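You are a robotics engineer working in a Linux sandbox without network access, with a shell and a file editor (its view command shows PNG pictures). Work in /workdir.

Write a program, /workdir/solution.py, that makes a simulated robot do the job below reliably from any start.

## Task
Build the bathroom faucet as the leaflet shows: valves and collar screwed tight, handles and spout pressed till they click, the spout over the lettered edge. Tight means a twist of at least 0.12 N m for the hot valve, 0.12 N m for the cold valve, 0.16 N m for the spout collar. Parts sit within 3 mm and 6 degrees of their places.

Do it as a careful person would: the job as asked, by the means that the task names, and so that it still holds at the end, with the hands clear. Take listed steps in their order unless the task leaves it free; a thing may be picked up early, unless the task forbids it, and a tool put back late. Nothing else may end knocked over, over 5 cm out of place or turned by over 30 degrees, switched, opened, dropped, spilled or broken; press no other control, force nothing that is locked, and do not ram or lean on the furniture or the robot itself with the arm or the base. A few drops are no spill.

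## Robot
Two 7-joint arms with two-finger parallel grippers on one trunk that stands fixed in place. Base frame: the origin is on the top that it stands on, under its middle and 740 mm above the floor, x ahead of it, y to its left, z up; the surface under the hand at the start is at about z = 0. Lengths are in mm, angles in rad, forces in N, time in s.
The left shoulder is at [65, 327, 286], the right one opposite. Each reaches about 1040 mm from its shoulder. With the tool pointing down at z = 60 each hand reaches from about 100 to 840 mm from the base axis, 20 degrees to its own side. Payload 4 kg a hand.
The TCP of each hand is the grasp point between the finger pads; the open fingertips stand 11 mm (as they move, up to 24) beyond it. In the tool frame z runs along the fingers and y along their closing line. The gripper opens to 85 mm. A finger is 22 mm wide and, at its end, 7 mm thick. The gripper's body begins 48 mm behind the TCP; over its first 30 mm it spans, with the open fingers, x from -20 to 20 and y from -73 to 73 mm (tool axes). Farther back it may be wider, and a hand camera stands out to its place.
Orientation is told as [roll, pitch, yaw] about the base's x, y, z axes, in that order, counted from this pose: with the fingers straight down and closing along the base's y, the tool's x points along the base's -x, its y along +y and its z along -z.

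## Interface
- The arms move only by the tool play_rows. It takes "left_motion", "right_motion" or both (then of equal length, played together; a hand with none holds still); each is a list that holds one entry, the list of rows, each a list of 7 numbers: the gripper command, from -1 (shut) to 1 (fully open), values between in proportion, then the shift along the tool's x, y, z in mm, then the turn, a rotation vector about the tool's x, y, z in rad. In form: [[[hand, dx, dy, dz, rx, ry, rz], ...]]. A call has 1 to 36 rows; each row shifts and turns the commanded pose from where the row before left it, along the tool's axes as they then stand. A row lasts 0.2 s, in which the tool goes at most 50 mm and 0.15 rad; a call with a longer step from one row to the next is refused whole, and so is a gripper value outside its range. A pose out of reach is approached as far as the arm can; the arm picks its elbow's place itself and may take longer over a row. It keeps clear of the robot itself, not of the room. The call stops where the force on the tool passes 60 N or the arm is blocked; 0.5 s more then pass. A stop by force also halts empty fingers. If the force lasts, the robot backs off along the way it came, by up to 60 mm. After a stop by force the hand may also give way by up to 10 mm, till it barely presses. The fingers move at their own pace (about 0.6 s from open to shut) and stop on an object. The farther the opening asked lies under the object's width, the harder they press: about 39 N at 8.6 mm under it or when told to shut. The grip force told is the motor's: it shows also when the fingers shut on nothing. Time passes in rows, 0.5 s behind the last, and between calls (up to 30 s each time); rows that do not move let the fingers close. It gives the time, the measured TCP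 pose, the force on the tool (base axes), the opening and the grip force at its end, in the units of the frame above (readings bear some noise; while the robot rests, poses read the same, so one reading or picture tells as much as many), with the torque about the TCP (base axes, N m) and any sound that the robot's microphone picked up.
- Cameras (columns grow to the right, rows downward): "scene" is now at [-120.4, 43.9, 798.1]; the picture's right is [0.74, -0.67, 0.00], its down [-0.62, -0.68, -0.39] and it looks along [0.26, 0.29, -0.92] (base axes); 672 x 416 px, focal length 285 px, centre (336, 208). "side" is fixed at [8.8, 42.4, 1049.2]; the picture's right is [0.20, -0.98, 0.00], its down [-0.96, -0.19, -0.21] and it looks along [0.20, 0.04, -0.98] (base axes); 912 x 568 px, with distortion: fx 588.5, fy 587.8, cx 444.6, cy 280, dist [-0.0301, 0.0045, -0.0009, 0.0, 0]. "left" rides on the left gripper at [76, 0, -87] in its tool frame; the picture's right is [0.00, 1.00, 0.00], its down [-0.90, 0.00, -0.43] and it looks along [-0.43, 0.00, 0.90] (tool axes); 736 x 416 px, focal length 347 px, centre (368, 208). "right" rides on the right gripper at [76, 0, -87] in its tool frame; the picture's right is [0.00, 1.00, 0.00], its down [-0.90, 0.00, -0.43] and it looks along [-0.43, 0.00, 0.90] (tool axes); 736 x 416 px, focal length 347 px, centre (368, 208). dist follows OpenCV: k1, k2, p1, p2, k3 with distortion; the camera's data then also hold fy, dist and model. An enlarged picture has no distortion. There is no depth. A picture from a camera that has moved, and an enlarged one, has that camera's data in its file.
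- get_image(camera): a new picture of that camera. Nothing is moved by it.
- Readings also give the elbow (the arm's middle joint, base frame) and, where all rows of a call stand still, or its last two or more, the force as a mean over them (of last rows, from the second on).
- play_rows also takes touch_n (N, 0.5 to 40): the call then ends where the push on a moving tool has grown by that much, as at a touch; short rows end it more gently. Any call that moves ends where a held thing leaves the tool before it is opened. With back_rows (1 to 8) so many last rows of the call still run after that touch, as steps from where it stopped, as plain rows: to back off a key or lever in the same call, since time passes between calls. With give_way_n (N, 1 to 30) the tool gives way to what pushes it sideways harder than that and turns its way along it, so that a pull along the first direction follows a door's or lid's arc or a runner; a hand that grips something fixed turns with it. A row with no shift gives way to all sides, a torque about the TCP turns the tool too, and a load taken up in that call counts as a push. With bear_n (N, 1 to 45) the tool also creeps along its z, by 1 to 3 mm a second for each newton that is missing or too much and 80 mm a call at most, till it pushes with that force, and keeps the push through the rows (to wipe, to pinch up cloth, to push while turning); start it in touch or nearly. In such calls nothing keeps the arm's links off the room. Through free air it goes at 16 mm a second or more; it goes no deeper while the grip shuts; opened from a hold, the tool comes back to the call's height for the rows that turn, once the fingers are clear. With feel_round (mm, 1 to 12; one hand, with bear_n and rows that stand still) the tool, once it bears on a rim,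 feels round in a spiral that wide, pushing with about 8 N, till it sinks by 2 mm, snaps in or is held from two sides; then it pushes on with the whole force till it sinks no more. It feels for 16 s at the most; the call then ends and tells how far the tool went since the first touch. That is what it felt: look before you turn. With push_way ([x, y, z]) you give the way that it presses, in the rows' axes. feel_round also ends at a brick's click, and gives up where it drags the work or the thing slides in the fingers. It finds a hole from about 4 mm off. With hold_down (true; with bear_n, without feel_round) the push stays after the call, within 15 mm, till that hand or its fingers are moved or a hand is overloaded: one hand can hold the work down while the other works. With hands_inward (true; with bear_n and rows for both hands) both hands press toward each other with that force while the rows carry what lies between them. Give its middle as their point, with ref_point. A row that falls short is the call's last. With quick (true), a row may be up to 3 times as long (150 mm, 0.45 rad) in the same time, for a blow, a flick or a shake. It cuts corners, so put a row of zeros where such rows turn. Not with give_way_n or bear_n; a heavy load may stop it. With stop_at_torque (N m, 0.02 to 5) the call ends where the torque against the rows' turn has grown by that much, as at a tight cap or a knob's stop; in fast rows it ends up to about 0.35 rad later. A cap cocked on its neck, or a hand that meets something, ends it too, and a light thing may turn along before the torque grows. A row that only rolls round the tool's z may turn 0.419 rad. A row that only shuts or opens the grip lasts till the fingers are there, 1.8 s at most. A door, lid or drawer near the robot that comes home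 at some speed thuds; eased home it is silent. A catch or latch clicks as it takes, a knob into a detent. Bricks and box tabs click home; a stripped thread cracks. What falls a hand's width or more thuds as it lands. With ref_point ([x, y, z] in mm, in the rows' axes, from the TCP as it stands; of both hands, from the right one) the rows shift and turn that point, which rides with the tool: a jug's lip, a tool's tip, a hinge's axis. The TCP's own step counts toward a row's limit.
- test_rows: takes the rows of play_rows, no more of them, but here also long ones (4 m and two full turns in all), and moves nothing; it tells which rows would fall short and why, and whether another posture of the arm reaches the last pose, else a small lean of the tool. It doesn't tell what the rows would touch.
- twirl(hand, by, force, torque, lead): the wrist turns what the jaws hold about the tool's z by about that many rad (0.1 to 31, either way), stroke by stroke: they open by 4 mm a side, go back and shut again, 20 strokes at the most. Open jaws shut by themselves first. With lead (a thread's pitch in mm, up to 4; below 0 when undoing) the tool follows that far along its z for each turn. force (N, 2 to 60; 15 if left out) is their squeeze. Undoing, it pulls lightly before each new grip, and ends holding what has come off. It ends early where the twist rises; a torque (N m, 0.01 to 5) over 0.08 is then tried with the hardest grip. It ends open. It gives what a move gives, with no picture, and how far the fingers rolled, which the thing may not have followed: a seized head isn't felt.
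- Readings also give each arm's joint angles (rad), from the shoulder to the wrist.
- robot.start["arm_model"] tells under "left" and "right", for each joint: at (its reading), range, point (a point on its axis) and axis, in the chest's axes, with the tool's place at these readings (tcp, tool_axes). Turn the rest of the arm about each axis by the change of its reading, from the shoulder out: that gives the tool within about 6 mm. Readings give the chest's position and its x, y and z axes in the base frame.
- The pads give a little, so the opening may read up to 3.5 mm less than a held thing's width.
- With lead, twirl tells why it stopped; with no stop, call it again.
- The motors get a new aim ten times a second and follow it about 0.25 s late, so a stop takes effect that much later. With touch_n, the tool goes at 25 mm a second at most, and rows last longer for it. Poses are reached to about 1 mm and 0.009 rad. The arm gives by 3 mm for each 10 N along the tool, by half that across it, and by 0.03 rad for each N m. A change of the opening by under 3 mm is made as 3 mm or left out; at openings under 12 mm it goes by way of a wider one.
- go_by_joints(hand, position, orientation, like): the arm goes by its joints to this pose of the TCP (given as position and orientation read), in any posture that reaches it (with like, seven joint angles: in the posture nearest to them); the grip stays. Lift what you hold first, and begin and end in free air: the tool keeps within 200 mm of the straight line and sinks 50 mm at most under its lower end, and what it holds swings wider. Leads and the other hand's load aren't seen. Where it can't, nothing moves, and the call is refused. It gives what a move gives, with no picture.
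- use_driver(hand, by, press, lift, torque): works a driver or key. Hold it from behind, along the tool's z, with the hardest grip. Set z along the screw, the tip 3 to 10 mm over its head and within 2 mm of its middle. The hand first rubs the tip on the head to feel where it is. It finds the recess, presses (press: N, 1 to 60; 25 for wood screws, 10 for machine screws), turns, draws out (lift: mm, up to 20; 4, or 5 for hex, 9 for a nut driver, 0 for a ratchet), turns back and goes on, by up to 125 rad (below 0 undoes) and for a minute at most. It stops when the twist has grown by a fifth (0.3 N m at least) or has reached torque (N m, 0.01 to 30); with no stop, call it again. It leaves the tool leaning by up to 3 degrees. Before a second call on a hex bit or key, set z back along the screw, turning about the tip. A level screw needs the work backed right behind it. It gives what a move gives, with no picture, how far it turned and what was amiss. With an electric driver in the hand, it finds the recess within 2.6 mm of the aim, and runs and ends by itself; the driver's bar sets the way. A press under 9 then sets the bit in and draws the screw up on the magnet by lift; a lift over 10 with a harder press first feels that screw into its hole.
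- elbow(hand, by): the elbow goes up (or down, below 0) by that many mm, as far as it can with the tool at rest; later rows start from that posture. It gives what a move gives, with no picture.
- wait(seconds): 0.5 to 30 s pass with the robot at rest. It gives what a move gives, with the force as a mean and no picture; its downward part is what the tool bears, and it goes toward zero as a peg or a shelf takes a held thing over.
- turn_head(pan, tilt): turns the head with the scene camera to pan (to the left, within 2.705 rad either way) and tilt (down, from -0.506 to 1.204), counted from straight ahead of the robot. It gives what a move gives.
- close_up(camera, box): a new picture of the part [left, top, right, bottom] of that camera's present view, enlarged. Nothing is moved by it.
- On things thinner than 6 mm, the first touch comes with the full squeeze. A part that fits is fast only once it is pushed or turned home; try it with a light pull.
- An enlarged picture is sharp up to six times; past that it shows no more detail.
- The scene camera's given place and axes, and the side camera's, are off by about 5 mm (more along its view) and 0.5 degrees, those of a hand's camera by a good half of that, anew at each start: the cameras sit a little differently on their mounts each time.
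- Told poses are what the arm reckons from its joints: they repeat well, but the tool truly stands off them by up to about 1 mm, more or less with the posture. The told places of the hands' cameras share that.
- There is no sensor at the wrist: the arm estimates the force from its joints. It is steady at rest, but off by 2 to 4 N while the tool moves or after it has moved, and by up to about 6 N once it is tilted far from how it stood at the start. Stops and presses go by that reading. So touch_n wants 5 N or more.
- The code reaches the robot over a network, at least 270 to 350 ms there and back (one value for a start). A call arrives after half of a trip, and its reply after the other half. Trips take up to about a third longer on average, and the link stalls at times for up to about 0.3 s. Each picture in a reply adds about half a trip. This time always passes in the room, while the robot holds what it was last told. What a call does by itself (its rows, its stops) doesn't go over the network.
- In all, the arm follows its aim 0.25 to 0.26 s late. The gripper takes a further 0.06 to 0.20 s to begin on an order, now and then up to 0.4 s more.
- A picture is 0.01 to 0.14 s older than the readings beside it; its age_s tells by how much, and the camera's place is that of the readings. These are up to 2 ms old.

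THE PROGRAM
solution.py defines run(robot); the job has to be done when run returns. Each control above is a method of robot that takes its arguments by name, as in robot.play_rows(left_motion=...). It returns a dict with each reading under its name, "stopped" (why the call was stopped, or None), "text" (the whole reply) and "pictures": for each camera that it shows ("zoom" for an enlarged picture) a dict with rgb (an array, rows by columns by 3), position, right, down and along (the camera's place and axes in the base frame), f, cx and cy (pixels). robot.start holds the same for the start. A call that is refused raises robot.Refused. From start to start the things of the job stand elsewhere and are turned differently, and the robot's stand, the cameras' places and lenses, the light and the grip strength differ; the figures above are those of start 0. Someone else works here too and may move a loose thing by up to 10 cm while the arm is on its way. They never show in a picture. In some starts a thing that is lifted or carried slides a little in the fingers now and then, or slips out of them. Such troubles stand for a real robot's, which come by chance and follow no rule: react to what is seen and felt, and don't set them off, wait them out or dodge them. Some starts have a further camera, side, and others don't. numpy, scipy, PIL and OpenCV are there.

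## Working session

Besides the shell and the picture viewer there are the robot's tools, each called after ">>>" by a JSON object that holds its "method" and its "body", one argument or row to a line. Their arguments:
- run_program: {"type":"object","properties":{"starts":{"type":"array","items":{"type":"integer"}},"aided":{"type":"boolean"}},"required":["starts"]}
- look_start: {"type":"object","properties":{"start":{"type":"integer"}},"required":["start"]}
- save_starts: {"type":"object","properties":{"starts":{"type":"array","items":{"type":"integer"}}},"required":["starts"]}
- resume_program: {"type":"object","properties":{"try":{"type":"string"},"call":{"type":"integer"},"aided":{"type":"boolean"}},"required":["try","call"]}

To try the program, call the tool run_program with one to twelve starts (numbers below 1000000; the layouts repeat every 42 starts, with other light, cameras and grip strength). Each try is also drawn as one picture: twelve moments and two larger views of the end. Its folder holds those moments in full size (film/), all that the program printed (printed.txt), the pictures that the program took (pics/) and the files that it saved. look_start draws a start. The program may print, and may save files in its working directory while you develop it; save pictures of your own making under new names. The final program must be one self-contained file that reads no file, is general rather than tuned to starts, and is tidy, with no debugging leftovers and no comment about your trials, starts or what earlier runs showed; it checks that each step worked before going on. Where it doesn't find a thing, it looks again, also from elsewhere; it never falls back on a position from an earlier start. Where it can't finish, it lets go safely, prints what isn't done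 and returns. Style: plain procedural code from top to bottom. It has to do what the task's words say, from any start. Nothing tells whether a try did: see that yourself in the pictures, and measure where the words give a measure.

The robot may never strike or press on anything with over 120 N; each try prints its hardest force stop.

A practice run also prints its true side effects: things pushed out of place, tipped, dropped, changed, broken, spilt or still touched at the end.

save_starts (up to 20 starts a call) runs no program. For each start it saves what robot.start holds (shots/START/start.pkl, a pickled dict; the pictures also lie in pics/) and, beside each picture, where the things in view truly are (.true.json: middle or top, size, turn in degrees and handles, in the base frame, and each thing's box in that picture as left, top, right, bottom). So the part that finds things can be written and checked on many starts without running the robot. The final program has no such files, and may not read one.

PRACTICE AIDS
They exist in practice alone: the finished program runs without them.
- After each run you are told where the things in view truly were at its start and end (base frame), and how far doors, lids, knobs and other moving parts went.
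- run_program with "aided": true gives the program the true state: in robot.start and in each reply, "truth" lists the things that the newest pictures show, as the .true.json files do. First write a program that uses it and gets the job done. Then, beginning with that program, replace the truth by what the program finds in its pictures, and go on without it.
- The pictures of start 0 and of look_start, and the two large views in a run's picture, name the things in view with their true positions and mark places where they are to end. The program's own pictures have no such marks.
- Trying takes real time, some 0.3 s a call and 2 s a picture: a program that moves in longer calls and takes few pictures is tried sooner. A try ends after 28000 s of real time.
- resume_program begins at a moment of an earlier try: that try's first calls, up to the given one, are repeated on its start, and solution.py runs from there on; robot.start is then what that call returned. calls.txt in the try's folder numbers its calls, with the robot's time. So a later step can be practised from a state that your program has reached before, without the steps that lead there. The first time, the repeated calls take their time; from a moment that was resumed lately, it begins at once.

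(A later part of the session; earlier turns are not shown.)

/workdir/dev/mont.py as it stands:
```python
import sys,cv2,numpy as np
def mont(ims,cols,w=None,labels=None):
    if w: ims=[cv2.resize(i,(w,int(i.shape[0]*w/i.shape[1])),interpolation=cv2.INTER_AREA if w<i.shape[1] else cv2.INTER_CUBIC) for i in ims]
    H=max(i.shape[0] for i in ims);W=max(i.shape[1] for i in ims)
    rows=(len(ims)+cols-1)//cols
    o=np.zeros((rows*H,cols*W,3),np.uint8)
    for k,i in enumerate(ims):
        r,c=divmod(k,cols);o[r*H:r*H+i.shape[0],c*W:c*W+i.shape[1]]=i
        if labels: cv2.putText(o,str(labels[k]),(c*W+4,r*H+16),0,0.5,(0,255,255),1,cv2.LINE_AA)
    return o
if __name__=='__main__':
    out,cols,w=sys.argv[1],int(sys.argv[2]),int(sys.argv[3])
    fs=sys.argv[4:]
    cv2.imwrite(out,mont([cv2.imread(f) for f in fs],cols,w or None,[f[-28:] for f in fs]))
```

View /workdir/view/m297.png

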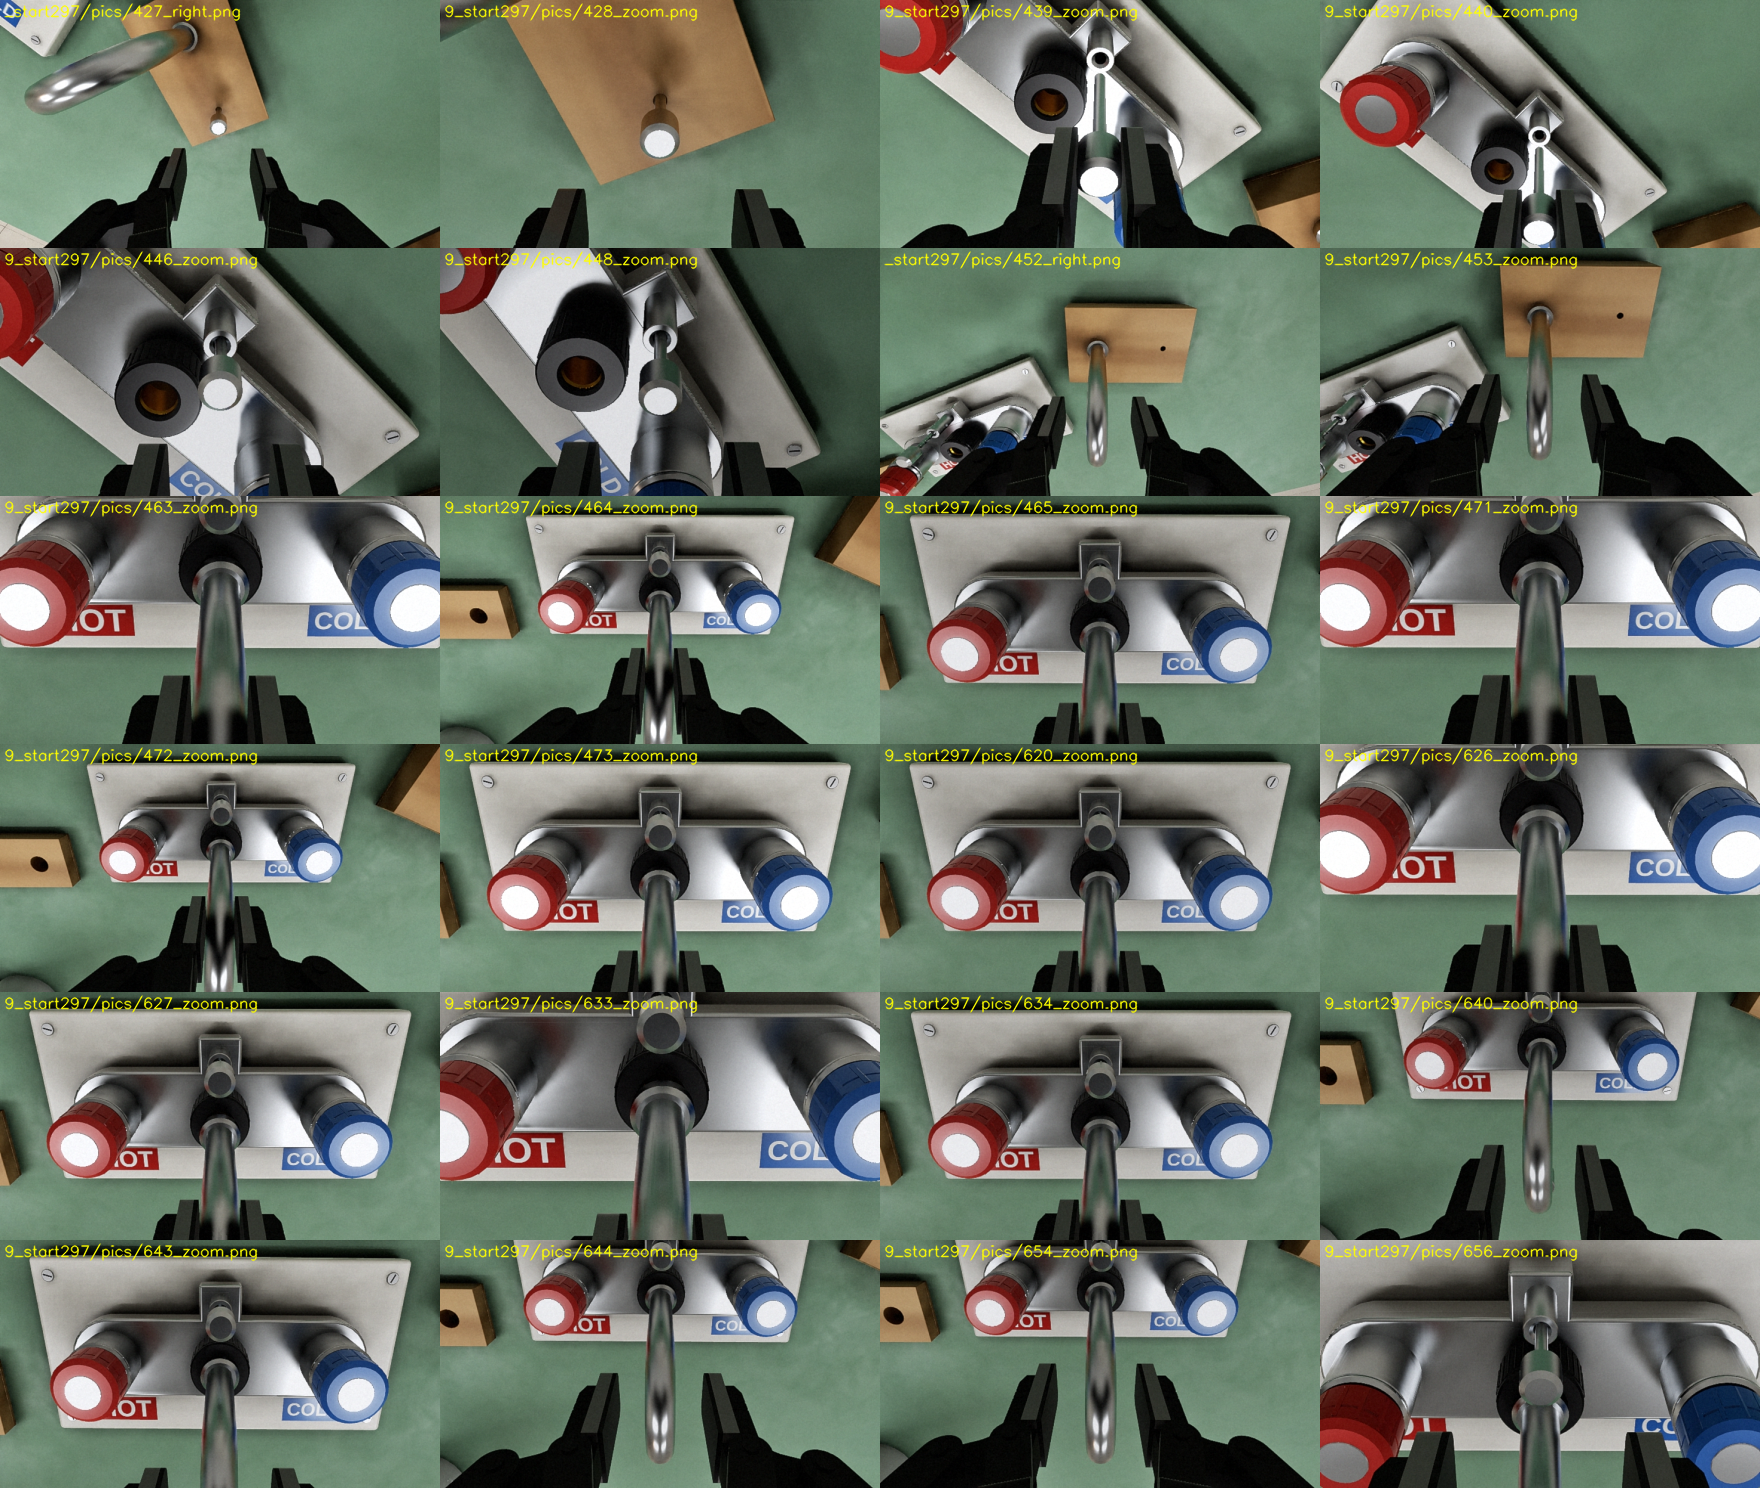

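```bash
cd /workdir; cat src/00_head.py src/40_sight.py
```

```text
"""Build the bathroom faucet: valves, collar, covers, handles, plug rod, spout.

Lengths are in mm and angles in rad.  A pose is a 4 x 4 matrix in the base frame.  A part's frame
has its origin in the middle of its lower end and z along its axis.  The plate's frame lies on the
table under the middle port, with x away from the lettered edge and y toward HOT.
"""
import contextlib
import functools
import itertools
import math
import re
from types import SimpleNamespace

import cv2
import numpy as np
from scipy.spatial.transform import Rotation

HANDS = ("left", "right")
ROUND = ("hot valve", "cold valve", "collar", "first cover", "second cover", "hot handle", "cold handle", "rod")
PARTS = ROUND + ("spout",)
BLOCKS = ("spout block", "valve block")
X, Y, Z = np.eye(3)
TOOL_DOWN = np.diag([-1.0, 1.0, -1.0])
FULL_WIDTH = 85.2

# Solids of each kind of thing: (x, y, z from, z to, half length, half width, corner radius).
SOLIDS = {
    "valve": [(0, 0, 0, 12, 9.2, 9.2, 9.2), (0, 0, 12, 28, 11.9, 11.9, 11.9), (0, 0, 28, 52, 4, 4, 4)],
    "collar": [(0, 0, 0, 26.5, 19, 19, 19)],
    "cover": [(0, 0, 0, 37.3, 20, 20, 20)],
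    "handle": [(0, 0, 0, 26, 19, 19, 19)],
    "rod": [(0, 0, 0, 55, 2.5, 2.5, 2.5), (0, 0, 55, 73, 7.5, 7.5, 7.5)],
    "spout end": [(0, 0, 0, 29, 7.7, 7.7, 7.7), (0, 0, 29, 35.8, 12, 12, 12), (0, 0, 35.8, 104, 7.9, 7.9, 7.9)],
    "plate": [(0, 0, 0, 18, 65, 130, 0), (0, 0, 18, 38, 28, 103, 28), (38, 0, 18, 38, 15, 15, 0),
              (0, 75, 38, 52, 16, 16, 16), (0, -75, 38, 52, 16, 16, 16),
              (0, 0, 38, 60, 13.3, 13.3, 13.3), (38, 0, 38, 68, 6.5, 6.5, 6.5)],
    "valve block": [(0, 0, 0, 20, 30, 60, 0)],
    "spout block": [(0, 0, 0, 34, 45, 70, 0)],
    "leaflet": [(48, 0, 0, 297, 48, 210, 0)],
    "wall": [(500, 0, -700, 2000, 500, 3000, 0)],
}
SOLIDS["spout"] = SOLIDS["spout end"] + [(70, 0, 89, 105.7, 9.5, 9.5, 9.5)]
LABELS = [(-46, y, 18, 18.2, 10, 25, 0) for y in (75, -75)]
MIDDLES = {"collar": (0, 0, 13), "handle": (0, 0, 13), "rod": (0, 0, 55), "spout": (25, 0, 90)}
# What shows in pictures: rims (x, y, z, radius), round walls (colour, x, y, z from, z to, radius) and
# rings on flat faces (colour, x, y, z, radius, facing up or down).  "tint" is red for hot and blue for cold;
# "dull" is anything from black to white, as glare has it.
RIMS = {
    "valve": [(0, 0, 0, 8.5), (0, 0, 52, 3.6), (0, 0, 28, 4), (0, 0, 12, 9.2)],
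    "collar": [(0, 0, 26.5, 10), (0, 0, 26.5, 18.1), (0, 0, 25, 8.5), (0, 0, 25.5, 19), (0, 0, 0.5, 19), (0, 0, 0, 15)],
    "cover": [(0, 0, 37.3, 5), (0, 0, 37.3, 18.5), (0, 0, 35.7, 20), (0, 0, 0.5, 20), (0, 0, 0, 17)],
    "handle": [(0, 0, 26, 10), (0, 0, 25.8, 16), (0, 0, 22.8, 19), (0, 0, 0.5, 19), (0, 0, 0, 4.5)],
    "rod": [(0, 0, 73, 5.45), (0, 0, 70.8, 7.45), (0, 0, 56.7, 7.45), (0, 0, 0, 2)],
    "spout": [(0, 0, 35.8, 12), (0, 0, 29, 12), (0, 0, 2.2, 7.7), (70, 0, 105.7, 9.5), (70, 0, 89, 9.5)],
    "spout end": [(0, 0, z, r) for z, r in ((2.2, 7.7), (9.3, 7.8), (16.4, 7.8), (29, 12), (35.8, 12), (37.8, 10),
                                            (37.8, 7.9))],
    "plate": [(0, y, z, r) for y in (75, -75) for z, r in ((52, 10.45), (52, 15), (51, 9.45), (51, 16))]
    + [(0, 0, 60, 8.95), (0, 0, 60, 12.3), (0, 0, 59, 7.95), (0, 0, 59, 13.3), (38, 0, 68.1, 4.43), (38, 0, 68.1, 6.57)]
    + [(x, y, 19.7, 3.6) for x in (53, -53) for y in (118, -118)],
}
WALLS = {
    "valve": [("tint", 0, 0, 13, 27, 12.3), ("brass", 0, 0, 1, 12, 9.2), ("brass", 0, 0, 29, 51, 4)],
    "collar": [("black", 0, 0, 1, 25, 19)],
    "cover": [("grey", 0, 0, 1, 35, 20)],
    "handle": [("tint", 0, 0, 1, 22, 19)],
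    "rod": [("grey", 0, 0, 57, 70.5, 7.45), ("grey", 0, 0, 1, 56, 2.55)],
    "spout": [("grey", 0, 0, 40, 103.7, 7.9), ("grey", 70, 0, 89, 105, 9.5), ("brass", 0, 0, 1, 28, 7.7)],
    "spout end": [("brass", 0, 0, 1, 28, 7.7), ("grey", 0, 0, 40, 62, 7.9)],
}
FACES = {
    "valve": [("tint", 0, 0, 28, 8, 1), ("brass", 0, 0, 52, 1, 1)],
    "collar": [("dark", 0, 0, 26.5, 6.5, 1), ("dull", 0, 0, 26.5, 14, 1), ("black", 0, 0, 0, 17, -1)],
    "cover": [("grey", 0, 0, 37.3, 9, 1), ("grey", 0, 0, 37.3, 15, 1), ("grey", 0, 0, 0, 18.5, -1)],
    "handle": [("tint", 0, 0, 26, 13.5, 1), ("dull", 0, 0, 26, 5, 1),
               ("tint", 0, 0, 0, 12, -1), ("tint", 0, 0, 0, 8, -1)],
    "rod": [("grey", 0, 0, 73, 2.5, 1)],
    "plate": [("brass", 0, 0, 60, 10.5, 1), ("brass", 0, 75, 52, 12.7, 1), ("brass", 0, -75, 52, 12.7, 1),
              ("red", -46, 75, 18, 8, 1), ("blue", -46, -75, 18, 8, 1)]
    + [("grey", x, y, 18, 6, 1) for x, y in ((-48, 0), (-35, 116), (-35, -116), (52, 95), (52, -95))],
    "valve block": [("wood", 0, y, 20, 24, 1) for y in (-30, 30)],
    "spout block": [("wood", x, y, 34, 12, 1) for x in (-27, 27) for y in (-52, 0, 52)],
    "leaflet": [("grey", 0.505 * z, y, z, 1, 1) for z in (12, 130, 250) for y in (0, -195, -100, 100, 195)]
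    + [("table", -30, y, 0, 10, 1) for y in (-170, -60, 60, 170)],
}
for block in BLOCKS:
    FACES[block] += [("table", x * (SOLIDS[block][0][4] + 28), y * (SOLIDS[block][0][5] + 28), 0, 6, 1)
                     for x, y in ((1, 0), (-1, 0), (0, 1), (0, -1))]
HUES = {"red": (2, 15), "blue": (215, 20), "brass": (42, 22), "wood": (31, 14)}
# How finely each kind of thing is looked for (mm), and in how many headings.
GRAINS = {"valve": (3, 24), "collar": (3, 16), "cover": (3, 16), "handle": (3, 16), "rod": (2.5, 48), "spout": (4, 48),
          "plate": (7, 72), "valve block": (5, 36), "spout block": (5, 48), "leaflet": (12, 90)}
# Heights at which a fallen part may lie: the table, the plate or the valve block, the deck or the spout block.
LEVELS = (0, 19, 36)
LEAFLET_LEAN, HEX_CORNER, BEND_MIDDLE, BEND_RADIUS, BLOCK_HOLE = 0.468, 13.4, (35, 0, 103.7), 35, (0, 37, 5)
MAST_FOOT = [(0, 0, 0, 45, 50, 50, 50), (0, 0, 45, 125, 40, 35, 20), (-15, 0, 92, 125, 85, 28, 10)]
HEAD = [(-60, 0, 680, 900, 150, 150, 140)]

# Where a part is gripped: height on its axis, width there, lowest height for a fingertip, how far off its axis
# the tool may be and the camera has to be when it is fitted, and whether it can be stood on the table.
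GRIPS = {kind: SimpleNamespace(height=h, width=w, lowest=low, slant=slant, sight=sight, stands=stands)
         for kind, h, w, low, slant, sight, stands in [
             ("valve", 20, 26.5, 7, 1.25, 0, False), ("collar", 16, 38, 6, 0.3, 0, True),
             ("cover", 24, 40, 14, 0.55, 0, True), ("handle", 16, 38, 6, 0.55, 0, True),
             ("rod", 66, 15, 56, 1.0, 0.22, False), ("spout", 92, 16, 80, 1.0, 0, False),
             ("lying spout", 78, 16, 50, 1.0, 0.5, False), ("bend", 0, 17.5, -99, 0, 0, False)]}
# Where a part goes in the plate's frame: x, y, and the height of its lower end where it enters, where it
# comes to rest by itself, and where it is home.
SEATS = {name: SimpleNamespace(x=x, y=y, entry=entry, rest=rest, home=home) for name, x, y, entry, rest, home in [
    ("hot valve", 0, 75, 52, 46, 40), ("cold valve", 0, -75, 52, 46, 40), ("collar", 0, 0, 60, 46, 38),
    ("first cover", 0, 75, 92, 38, 38), ("second cover", 0, -75, 92, 38, 38), ("hot handle", 0, 75, 92, 78, 77),
    ("cold handle", 0, -75, 92, 78, 77), ("rod", 38, 0, 68, 38, 38), ("spout", 0, 0, 64, 37.6, 36.3)]}
PITCHES, TWIST, ASKEW = {"valve": 1.5, "collar": 2.0}, 0.35, 0.06
# The robot keeps these balls of the hand off its own mast and feet, whatever the opening.
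GUARD = np.array([(0, 48, 4, 9), (0, -48, 4, 9), (0, 60, -40, 21), (0, -60, -40, 21), (0, 45, -70, 30),
                  (0, -45, -70, 30), (80, 0, -99, 23), (0, 0, -120, 56), (0, 0, -190, 56)], float)
TURNS = np.arange(24) * math.pi / 12
SWIVELS = (0, 0.4, -0.4, 0.8, -0.8)
LEANS = (0, 0.79, -0.79, 0.26, -0.26, 0.52, -0.52, 0.66, -0.66, 0.92, -0.92)
HOVER, JAW_ROOM, SURE = 60.0, 11.0, 0.4
PARKED = np.array([0, -0.35, 0, 0.9, 0, 1.3, 1.57])

MOUNT = np.array([[0, -0.90283, -0.43001, 76.3], [1, 0, 0, 0], [0, -0.43001, 0.90283, -86.8], [0, 0, 0, 1]])

S = SimpleNamespace()


class Trouble(Exception):
    """A step did not work out."""


# ---------------------------------------------------------------- pictures and outlines

def view_of(picture):
    axes = Rotation.from_matrix(np.c_[picture["right"], picture["down"], picture["along"]]).as_matrix()
    return SimpleNamespace(pose=frame(picture["position"], axes), f=picture["f"], rgb=picture["rgb"], maps={},
                           middle=np.array([picture["cx"], picture["cy"]]) - 0.5, hiding=[],
                           clear=np.ones(picture["rgb"].shape[:2], np.uint8),
                           soft=cv2.GaussianBlur(picture["rgb"].astype(np.float32), (0, 0), 0.9))


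def project(view, points):
    seen = (points - view.pose[:3, 3]) @ view.pose[:3, :3]
    return view.middle + view.f * seen[..., :2] / np.maximum(seen[..., 2:], 1.0)


def rays(view, pixels):
    seen = (np.asarray(pixels, float) - view.middle) / view.f
    return unit(np.concatenate([seen, np.ones_like(seen[..., :1])], -1) @ view.pose[:3, :3].T)


def in_picture(view, pixels, margin=3):
    return ((pixels > margin) & (pixels < np.array(view.rgb.shape[1::-1]) - 1 - margin)).all(-1)


def snap(camera, point=None, radius=None):
    """A new picture, enlarged to show a ball about a point if one is given, and what of the robot is in it."""
    if point is None:
        view = view_of(call("get_image", camera=camera)["pictures"][camera])
    else:
        lens = S.robot.start["pictures"][camera]
        size = np.array(lens["rgb"].shape[1::-1], float)
        seen = apply(inverse(S.head if camera == "scene" else tool_pose(camera) @ S.mount[camera]), point)
        depth = max(seen[2], 40)
        half = size / 2 * np.clip(2 * radius * lens["f"] / depth / size[1], 1 / 6, 1)
        middle = np.clip((lens["cx"], lens["cy"]) + lens["f"] * seen[:2] / depth, half, size - half)
        box = np.r_[middle - half, middle + half].tolist()
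        view = view_of(call("close_up", camera=camera, box=box)["pictures"]["zoom"])
    view.hiding = trunk_solids()
    for hand in HANDS:
        view.hiding += arm_solids(hand, joints(hand))[:2 if hand == camera else None]
    if camera == "scene":
        S.head, view.pose = view.pose, S.head_error @ view.pose
    else:
        # The told place of a hand's camera is steadier than the tool's reading, but stands off it a little.
        tool = view.pose @ inverse(MOUNT)
        S.offsets[camera].append(S.now[camera + "_position"] - tool[:3, 3])
        view.tool = S.aim[camera] = moved(tool, np.mean(S.offsets[camera][:6], 0))
        view.pose = view.tool @ S.mount[camera]
        view.hiding += finger_solids(view.tool, opening(camera))
    S.log(camera, view)  # DEBUG
    return view


def ring(middle, radius, axes=(X, Y), span=2 * math.pi, step=2.2):
    count = max(12, int(radius * span / step))
    a = span * (np.arange(count)[:, None] + 0.5) / count
    return (middle + radius * (np.cos(a) * axes[0] + np.sin(a) * axes[1]), np.cos(a) * axes[1] - np.sin(a) * axes[0])


def line(a, b, step=2.2):
    a, b = np.array(a, float), np.array(b, float)
    count = max(2, int(np.linalg.norm(b - a) / step))
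    return a + (b - a) * (np.arange(count)[:, None] + 0.5) / count, np.tile(unit(b - a), (count, 1))


def oblong(x0, x1, y0, y1, z, step=4.0):
    corners = [(x0, y0, z), (x1, y0, z), (x1, y1, z), (x0, y1, z)]
    return [line(corners[k - 1], corners[k], step) for k in range(4)]


def bars(kind):
    """A thing's round bars: colour, points and tangents along the middle, radius."""
    found = [(colour, *line((x, y, z0), (x, y, z1)), r) for colour, x, y, z0, z1, r in WALLS.get(kind, ())]
    return found + [("grey", *ring(BEND_MIDDLE, BEND_RADIUS, (X, Z), math.pi, 3), 7.9)] * (kind == "spout")


@functools.cache
def edges(kind, rough=False):
    """Points, tangents and offsets of a thing's edges; the side of a bar is offset from its middle."""
    curves = [ring((x, y, z), r) for x, y, z, r in RIMS.get(kind, ())]
    if kind == "plate":
        curves += oblong(-56, -36, 50, 100, 18.2) + oblong(-56, -36, -100, -50, 18.2)
        curves += oblong(-65, 65, -130, 130, 17, 1.5) * rough
    if kind == "valve":
        corners = [rot(Z * k * math.pi / 3) @ X * HEX_CORNER for k in range(6)]
        curves += [line(corners[k - 1] + Z * z, corners[k] + Z * z, 3) for k in range(6) for z in (12, 28)]
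        curves += [line(corner + Z * 12, corner + Z * 28, 3) for corner in corners]
    if kind.endswith("block"):
        _, _, _, top, hx, hy, _ = SOLIDS[kind][0]
        curves += oblong(-hx, hx, -hy, hy, top)
    if kind == "leaflet":
        slope = rot(Y * (LEAFLET_LEAN - math.pi / 2)).T
        curves += [(points @ slope, along @ slope) for points, along in oblong(0, 297, -210, 210, 0, 8)]
    curves = [(points, along, 0 * points[:, :1]) for points, along in curves]
    curves += [(points, along, 0 * points[:, :1] + side) for colour, points, along, r in bars(kind)
               for side in (r, -r) if (kind, colour) != ("valve", "tint")]
    return [np.vstack(part)[::1 + rough * sum(map(len, part)) // 70] for part in zip(*curves)]


def outline(kind, eye):
    """Points and tangents along a thing's edges in its own frame, as seen from the eye."""
    points, along, offset = edges(kind)
    across = unit(np.cross(along, eye - points))
    toward = np.cross(across, along)
    share = np.minimum(np.abs(offset) / np.maximum(((eye - points) * toward).sum(1, keepdims=True), 1), 0.9)
    return points + np.abs(offset) * share * toward + offset * np.sqrt(1 - share ** 2) * across, along


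def unhidden(points, eye, solids):
    """Which points the eye sees past the solids."""
    steps = np.array([1.2, 2.5, 4.5, 7, 10, 14, 19, 25, 32, 40, 50, 62, 76, 92])[:, None, None]
    return distance(solids, points + steps * unit(eye - points)).min(0) > -0.45


def finger_solids(tool, width):
    tip = fingertip(width)
    return placed(tool, [(0, s * (width / 2 + dy), tip - z0, tip - z1, hx, hy, 0) for s in (1, -1)
                         for dy, z0, z1, hx, hy in ((3.7, 40, 0, 12, 4.2), (14, 75, 36, 19, 15))])


def find_edges(view, points, tangents, reach):
    """For each model point: the nearest edge across its curve, the normal there, a weight, and pixels per mm."""
    pixels = project(view, points)
    along = unit(project(view, points + 0.2 * tangents) - pixels)
    normal = along[:, ::-1] * (1, -1)
    scale = view.f / np.maximum((points - view.pose[:3, 3]) @ view.pose[:3, 2], 1)
    most = int(np.clip(reach * np.median(scale), 3, 80)) + 1
    steps = np.arange(-most - 1, most + 2)
    profile = 0
    for aside in (-1.5, 0, 1.5):
        at = (pixels[:, None] + steps[:, None] * normal[:, None] + aside * along[:, None]).astype(np.float32)
        profile = profile + cv2.remap(view.soft, at, None, cv2.INTER_LINEAR, borderMode=cv2.BORDER_REPLICATE) / 3
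    slope = np.linalg.norm(profile[:, 2:] - profile[:, :-2], axis=2) / 2
    peaks = (slope[:, 1:-1] >= slope[:, 2:]) & (slope[:, 1:-1] >= slope[:, :-2])
    merit = peaks * np.sqrt(slope[:, 1:-1]) * np.exp(-0.5 * (steps[2:-2] / (0.7 * most)) ** 2)
    best, each = merit.argmax(1) + 1, np.arange(len(points))
    a, b, c = slope[each, best - 1], slope[each, best], slope[each, best + 1]
    offset = np.clip(steps[1:-1][best] + 0.5 * (a - c) / np.minimum(a - 2 * b + c, -1e-6), -most, most)
    weight = in_picture(view, pixels) * (merit.max(1) > 0) * np.clip((b - 1.5) / 5, 0, 1)
    return pixels + normal * offset[:, None], normal, weight, scale


def nudge(x):
    return frame(x[:3], rot(x[3:6]))


def fit(name, views, pose, spread, reaches=(3, 2, 1.2, 0.8, 0.5), screens=(), mount_spread=None):
    """Lay a thing's outline on the edges in the views.

    The pose may change by about `spread` (shift along and turn about the base axes); with mount_spread the
    camera may move on its mount too.  Gives the pose, the share of the outline that lies on edges, and the
    camera's move."""
    kind = kind_of(name)
    spread = np.r_[spread, np.zeros(6) if mount_spread is None else mount_spread]
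    free, x = np.flatnonzero(spread), np.zeros(12)
    pivot = middle_of(name, pose)

    def state(x):
        return (moved(turned(pose, x[3:6], pivot), x[:3]),
                [SimpleNamespace(**{**vars(view), "pose": view.pose @ nudge(x[6:])}) for view in views])

    def misses(x):
        now, cameras = state(x)
        return np.concatenate([((project(camera, apply(now, points)) - at) * normal).sum(1) / scale
                               for camera, (points, at, normal, _, scale) in zip(cameras, matches)])

    for reach in reaches:
        now, cameras = state(x)
        matches, whole = [], 0
        for camera in cameras:
            eye = camera.pose[:3, 3]
            points, tangents = outline(kind, apply(inverse(now), eye))
            at = apply(now, points)
            seen = unhidden(at, eye, solids_of(name, now))
            whole += seen.sum()
            seen &= unhidden(at, eye, screens) & (look_up(camera, camera.clear, project(camera, at))[1] > 0)
            seen[0] |= not seen.any()
            points, tangents = points[seen], tangents[seen]
            matches.append((points, *find_edges(camera, apply(now, points), tangents @ now[:3, :3].T, reach)))
        miss, sure = misses(x), np.concatenate([match[3] for match in matches])
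        slopes = np.stack([(misses(x + 1e-3 * spread[k] * np.eye(12)[k]) - miss) * 1e3 for k in free], 1)
        step = np.zeros(len(free))
        for tight in (1, 0.6, 0.4, 0.3, 0.3):
            weight = sure / (1 + ((miss + slopes @ step) / (tight * reach)) ** 2) ** 2 / (0.4 * reach + 0.3) ** 2
            step = -np.linalg.solve(slopes.T @ (slopes * weight[:, None]) + np.eye(len(free)),
                                    slopes.T @ (weight * miss) + x[free] / spread[free])
        x[free] += step * spread[free]
    close = np.abs(miss + slopes @ step) < 0.3 + 0.25 / np.concatenate([match[4] for match in matches])
    S.trace = [(camera, apply(state(x)[0], match[0])) for camera, match in zip(state(x)[1], matches)]  # DEBUG
    return SimpleNamespace(pose=state(x)[0], match=(close * sure).sum() / max(len(sure), 0.6 * whole),
                           mount=nudge(x[6:]))
```

```bash
cd /workdir; cat runs/049_start316/pics/403_zoom.json; echo; grep -n "def track" -A32 src/45_find.py; grep -n "def shake" -A25 src/45_find.py; grep -n "def in_grasp" -A16 src/*.py; grep -n "def seat_poses" -A16 src/*.py;  grep -n "def grasp_of" -A12 src/*.py; grep -n "^def glide" -A40 src/30_motion.py; grep -n "^def play" -A28 src/30_motion.py; cat dev/x9.py | head -40
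```

```text
{"position": [313.7, 207.7, 256.1], "right": [-0.2695, -0.963, -0.0017], "down": [-0.8722, 0.2434, 0.4244], "along": [-0.4083, 0.1158, -0.9055], "f": 716.7, "cx": 372.4, "cy": 132.0, "age_s": 0.11}
253:def track(name, view, pose, spread, pivot, screens=()):
254-    """The best fit near a known pose, by the edges alone: glare may wash out the colours."""
255-    poses = nudged(pose, S.random.normal(size=(8000, 6)) * spread * S.random.uniform(0.2, 1.3, (8000, 1)), pivot)
256-    scores = edge_score(name, view, poses, 0.9, shown_edges(name, view, pose, screens))
257-    spread = np.minimum(spread, (1.5, 1.5, 2.5, 0.04, 0.04, 0.03))
258-    fits = [fit(name, [view], each, spread, (1, 0.8, 0.6, 0.5, 0.4), screens)
259-            for each in [pose] + shortlist(name, poses, scores, 12, 2)]
260-    best = max(fits, key=lambda found: found.match + 0.04 * (found is fits[0]))
261-    S.log(name, view, judge(name, view, best))  # DEBUG
262-    say("    track", name, np.array([f.match for f in fits[:6]]), round(best.match, 2), best.pose[:3, 3] - pose[:3, 3], rotvec(best.pose[:3, :3] @ pose[:3, :3].T))  # DEBUG
263-    return best
264-
265-
266-def spot(name, view, within):
267-    """The best fit of the thing in the picture, clear of the other things, or None."""
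268-    tall = [s for thing in ("leaflet", "spout") if thing != name and thing in S.things
269-            for s in solids_of(thing, S.things[thing])]
270-    cover_up(view, view.hiding + tall)
271-    if name in S.toppled:
272-        # Lying parts are easily mistaken for lines of the plate and the leaflet.
273-        labels, plate = placed(S.things["plate"], LABELS), solids_of("plate", S.things["plate"])
274-        cover_up(view, view.hiding + tall + labels + plate[2:] * (name == "rod"), plate[:3] + labels + tall[:1])
275-    poses, scores = guesses(name, view, within)
276-    grain = GRAINS[kind_of(name)][0]
277-    for k in range(0, len(poses), 3000):
278-        scores[k:k + 3000] *= edge_score(name, view, poses[k:k + 3000], grain)
279-    groups, count = [scores], 3
280-    if name in S.toppled:
281-        # The many likenesses on the chrome plate must not crowd out what lies beside it.
282-        over = distance(plate[:1], middle_of(name, poses) * (1, 1, 0)) < 15
283-        groups, count = [scores * over, scores * ~over], 6
284-    fits = [settle(name, view, pose) for group in groups for pose in shortlist(name, poses, group, count, 3 * grain)]
285-    best = max((f for f in fits if possible(name, f.pose[None])[0]), key=lambda found: found.quality, default=None)
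195:def shake(name, view, pose, spread, grain):
196-    """Improve a rough pose by trying many near it, ever closer; it rises along the line of sight."""
197-    curves, pivot = shown_edges(name, view, pose), middle_of(name, pose)
198-    sight = view.pose[:3, 3] - pivot
199-    slope = sight / sight[2] - Z
200-    mean, spread = np.zeros(6), np.array(spread, float)
201-    for blur in (1.3, 1, 0.8, 0.6, 0.5):
202-        steps = mean + spread * S.random.normal(size=(150, 6)) * (np.arange(150) > 0)[:, None]
203-        poses = nudged(pose, steps + steps[:, 2:3] * np.r_[slope, 0, 0, 0], pivot)
204-        scores = edge_score(name, view, poses, blur * grain, curves) * colour_score(name, view, poses)
205-        best = steps[np.argsort(-scores)[:10]]
206-        mean, spread = best.mean(0), 0.7 * best.std(0) + 0.25 * spread
207-    return poses[scores.argmax()]
208-
209-
210-def judge(name, view, found):
211-    """Give a fit its quality, from 0 to 1, by its edges and colours.
212-
213-    A stout part needs edges on all sides, a lying rod the same ground on both, and a rod on end a clear lead."""
214-    kind, poses = kind_of(name), found.pose[None]
215-    curves = shown_edges(name, view, found.pose)
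216-    fits, seen, pixels = (part[0] for part in edge_fits(name, view, poses, 0.5 * GRAINS[kind][0], curves))
217-    found.colour, found.edge = colour_score(name, view, poses)[0], fits.sum() / max(seen.sum(), 0.7 * len(seen))
218-    found.quality = (found.match + found.edge) / 2 * ramp(found.colour, 0.35, 0.85)
219-    if kind in GRIPS and GRIPS[kind].stands:
220-        side = (np.arctan2(*(pixels - (pixels.min(0) + pixels.max(0)) / 2).T) // (math.pi / 4)).astype(int) % 8
src/50_plan.py:47:def in_grasp(name, pose, tool):
src/50_plan.py-48-    """The part in the tool frame; a round part is given the turn that puts its y along the tool's y, or else x."""
src/50_plan.py-49-    held = inverse(tool) @ pose
src/50_plan.py-50-    return held if name == "spout" else held @ flat(0, 0, heading(held[int(abs(held[1, 2]) < 0.7), :2]) - math.pi / 2)
src/50_plan.py-51-
src/50_plan.py-52-
src/50_plan.py-53-def stance(hand, paths, balls, solids):
src/50_plan.py-54-    """The best of several tool paths for one hand, with its posture and cost, or None."""
src/50_plan.py-55-    paths = [path for path in map(np.array, paths) if in_reach(hand, path).all()]
src/50_plan.py-56-    if not paths:
src/50_plan.py-57-        return None
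src/50_plan.py-58-    paths = np.array(paths)
src/50_plan.py-59-    free = tool_clearance(paths.reshape(-1, 4, 4), balls, solids).reshape(len(paths), -1).min(1)
src/50_plan.py-60-    reach = paths[:, 1, :3, 3] - S.arms[hand].wrist * paths[:, 1, :3, 2] - S.arms[hand].shoulder
src/50_plan.py-61-    facing = (paths[:, 1, :3, 0] * unit(reach * (1, 1, 0))).sum(1)
src/50_plan.py-62-    costs = 1 / (1 + np.maximum(free, 0)) + 0.1 * np.abs(facing) + np.abs(np.linalg.norm(reach, axis=1) - 500) / 500
src/50_plan.py-63-    costs += S.chance * S.random.random(len(costs))
src/50_plan.py:130:def seat_poses(name):
src/50_plan.py-131-    """The poses at which the part is let go in its place, and the height from which it comes down."""
src/50_plan.py-132-    return spun(name, seat(name, SEATS[name].rest)), SEATS[name].entry - SEATS[name].rest + 20
src/50_plan.py-133-
src/50_plan.py-134-
src/50_plan.py-135-def rests(name):
src/50_plan.py-136-    """Poses on free table where the part can be put down to be taken anew; each as a list of equals."""
src/50_plan.py-137-    spots = table_spots(30, 130) + 20 * Z
src/50_plan.py-138-    room = distance(things_about([name]) + trunk_solids(), spots)
src/50_plan.py-139-    reach = np.array([np.abs(np.linalg.norm(spots - arm.shoulder, axis=1) - 500) for arm in S.arms.values()])
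src/50_plan.py-140-    chosen = []
src/50_plan.py-141-    for k in np.argsort(reach.min(0) / 4 + reach.max(0) / 8 - np.minimum(room, 90) - np.minimum(spots[:, 0], 250) / 2):
src/50_plan.py-142-        if room[k] > 45 + 45 * (name == "spout") and all(np.linalg.norm(spots[k] - c) > 100 for c in chosen):
src/50_plan.py-143-            chosen.append(spots[k])
src/50_plan.py-144-    for x, y, _ in chosen[:4] if GRIPS[kind_of(name)].stands else ():
src/50_plan.py-145-        yield spun(name, flat(x, y))
src/50_plan.py-146-    lying = [pose for pose in attitudes(name, True) if abs(pose[2, 2]) < 0.2]
src/50_plan.py:29:def grasp_of(grip, bar, closing, lean):
src/50_plan.py-30-    """The tool pose for a hold, closing along a level direction and leaning about it."""
src/50_plan.py-31-    axis, axes = bar[:3, 2], rot(closing * lean) @ np.c_[np.cross(closing, -Z), closing, -Z]
src/50_plan.py-32-    tip = apply(bar, (0, 0, grip.height)) + 10 * axes[:, 2]
src/50_plan.py-33-    tip += axis * max(0, grip.lowest - (tip - bar[:3, 3]) @ axis + 11 * abs(axes[:, 0] @ axis)) * (axis[2] > -0.5)
src/50_plan.py-34-    tip += Z * max(0, 2.2 - tip[2] + 11 * abs(axes[2, 0]))
src/50_plan.py-35-    return frame(tip - fingertip(grip.width) * axes[:, 2], axes)
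src/50_plan.py-36-
src/50_plan.py-37-
src/50_plan.py-38-def closings(name, pose):
src/50_plan.py-39-    """Level directions along which the jaws can close on the part, in groups that grip it alike."""
src/50_plan.py-40-    if abs(pose[2, 2]) < (0.9 if name == "spout" else 0.99):
src/50_plan.py-41-        return [[s * unit(np.cross(pose[:3, 2], Z))] for s in (1, -1)]
54:def glide(hand, *poses, step=45.0, turn=0.13, **options):
55-    """Move the tool straight through the poses."""
56-    return play(hand, rows_through(hand, poses, step, turn), **options)
57-
58-
59-def set_opening(hand, width):
60-    S.grip[hand] = float(np.clip(2 * width / FULL_WIDTH - 1, -1, 1))
61-    return play(hand, [[S.grip[hand], 0, 0, 0, 0, 0, 0]])
62-
63-
64-def present_balls(hand):
65-    balls = hand_balls(opening(hand))
66-    if S.held and S.held.hand == hand:
67-        balls = np.vstack([balls, load_balls(S.held.name, S.held.in_tool)])
68-    return balls
69-
70-
71-def travel(hand, goal):
72-    """Go by the joints, round everything known, to a posture."""
73-    if len(S.bumps) > 2:
74-        raise Trouble("the arms keep meeting something unseen")
75-    for posture in route(hand, goal, present_balls(hand), things_about() + robot_about(hand) + S.fences + S.bumps):
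76-        hop(hand, posture)
77-
78-
79-def go_by_joints(hand, posture):
80-    pose = forward(hand, posture)[0][0]
81-    reply = call("go_by_joints", hand=hand, position=pose[:3, 3].tolist(), like=posture.tolist(),
82-                 orientation=Rotation.from_matrix(pose[:3, :3] @ TOOL_DOWN).as_euler("xyz").tolist())
83-    S.aim[hand] = tool_pose(hand) if reply["stopped"] else pose
84-    return reply["stopped"]
85-
86-
87-def hop(hand, posture, splits=3):
88-    """Go straight by the joints, in halves where the robot won't; if the arm meets something, back off and note it."""
89-    start = joints(hand)
90-    if np.abs(posture - start).max() < 0.004:
91-        return
92-    way = forward(hand, joint_line(start, posture, 0.1))[0]
93-    tcp = way[:, :3, 3]
94-    bulge = np.linalg.norm(tcp - np.linspace(tcp[0], tcp[-1], len(tcp)), axis=1).max()
40:def play(hand, rows, **options):
41-    """Play rows and keep track of the commanded pose; returns the last reply."""
42-    for first in range(0, len(rows), 36):
43-        reply = call("play_rows", **{hand + "_motion": [rows[first:first + 36]]}, **options)
44-        for row in rows[first:first + 36]:
45-            S.aim[hand] = S.aim[hand] @ frame(row[1:4], rot(row[4:]))
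46-        far, angle = gap(S.aim[hand], tool_pose(hand))
47-        if reply["stopped"] or "bear_n" in options or far > 6 or angle > 0.06:
48-            S.aim[hand] = tool_pose(hand)
49-        if reply["stopped"]:
50-            break
51-    return reply
52-
53-
54-def glide(hand, *poses, step=45.0, turn=0.13, **options):
55-    """Move the tool straight through the poses."""
56-    return play(hand, rows_through(hand, poses, step, turn), **options)
57-
58-
59-def set_opening(hand, width):
60-    S.grip[hand] = float(np.clip(2 * width / FULL_WIDTH - 1, -1, 1))
61-    return play(hand, [[S.grip[hand], 0, 0, 0, 0, 0, 0]])
62-
63-
64-def present_balls(hand):
65-    balls = hand_balls(opening(hand))
66-    if S.held and S.held.hand == hand:
67-        balls = np.vstack([balls, load_balls(S.held.name, S.held.in_tool)])
68-    return balls
from v import *
import multiprocessing as mp
def job(d):
    s=int(d.split('start')[1])
    try:
        _,T=load_start(s%42); V,F=load(d)
    except Exception as e: return None
    fs=[f for f in F if f['name']=='leaflet' and f['quality']>.45]
    if not fs or 'leaflet' not in T or 'head_error' not in V[-1]: return None
    f=fs[-1]; v=restore(V[f['n']]); H=V[-1]['head_error']
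    if not notice_leaflet(v,.45): return s,'not found'
    e0=inverse(T['leaflet'])@H@f['pose']; e1=inverse(T['leaflet'])@H@S.things['leaflet']
    return s,round(e0[0,3]),round(e1[0,3]),round(e1[1,3]),round(heading(e1[:3,0]),2)
if __name__=='__main__':
    D=[d for r in ('026','027','028','037','043','048') for d in sorted(glob.glob(f'/workdir/runs/{r}_start*'))]
    with mp.Pool(2) as p: R=[r for r in p.map(job,D) if r]
    print(R)
    A=np.array([r[1:] for r in R if len(r)>2],float); print(len(A),'old',np.percentile(A[:,0],[0,10,50,90,100]),'new',np.percentile(A[:,1],[0,10,50,90,100]))
```

```bash
cd /workdir; P=runs/049_start316/pics; python3 dev/mont.py view/m.png 2 900 $P/403_zoom.png $P/410_zoom.png $P/414_zoom.png $P/426_zoom.png; sed -n 343,360p runs/049_start316/calls.txt
```

```text
343 1021.6 s play_rows
344 1022.7 s play_rows
345 1024.8 s play_rows
346 1027.1 s play_rows
347 1028.4 s play_rows
348 1029.7 s play_rows
349 1032.2 s go_by_joints
350 1035.9 s go_by_joints
351 1037.7 s go_by_joints
352 1038.1 s close_up
353 1039.0 s close_up
354 1040.4 s play_rows
355 1041.5 s play_rows
356 1044.4 s play_rows
357 1045.9 s play_rows
358 1047.2 s play_rows
359 1047.5 s close_up
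360 1050.8 s go_by_joints
```

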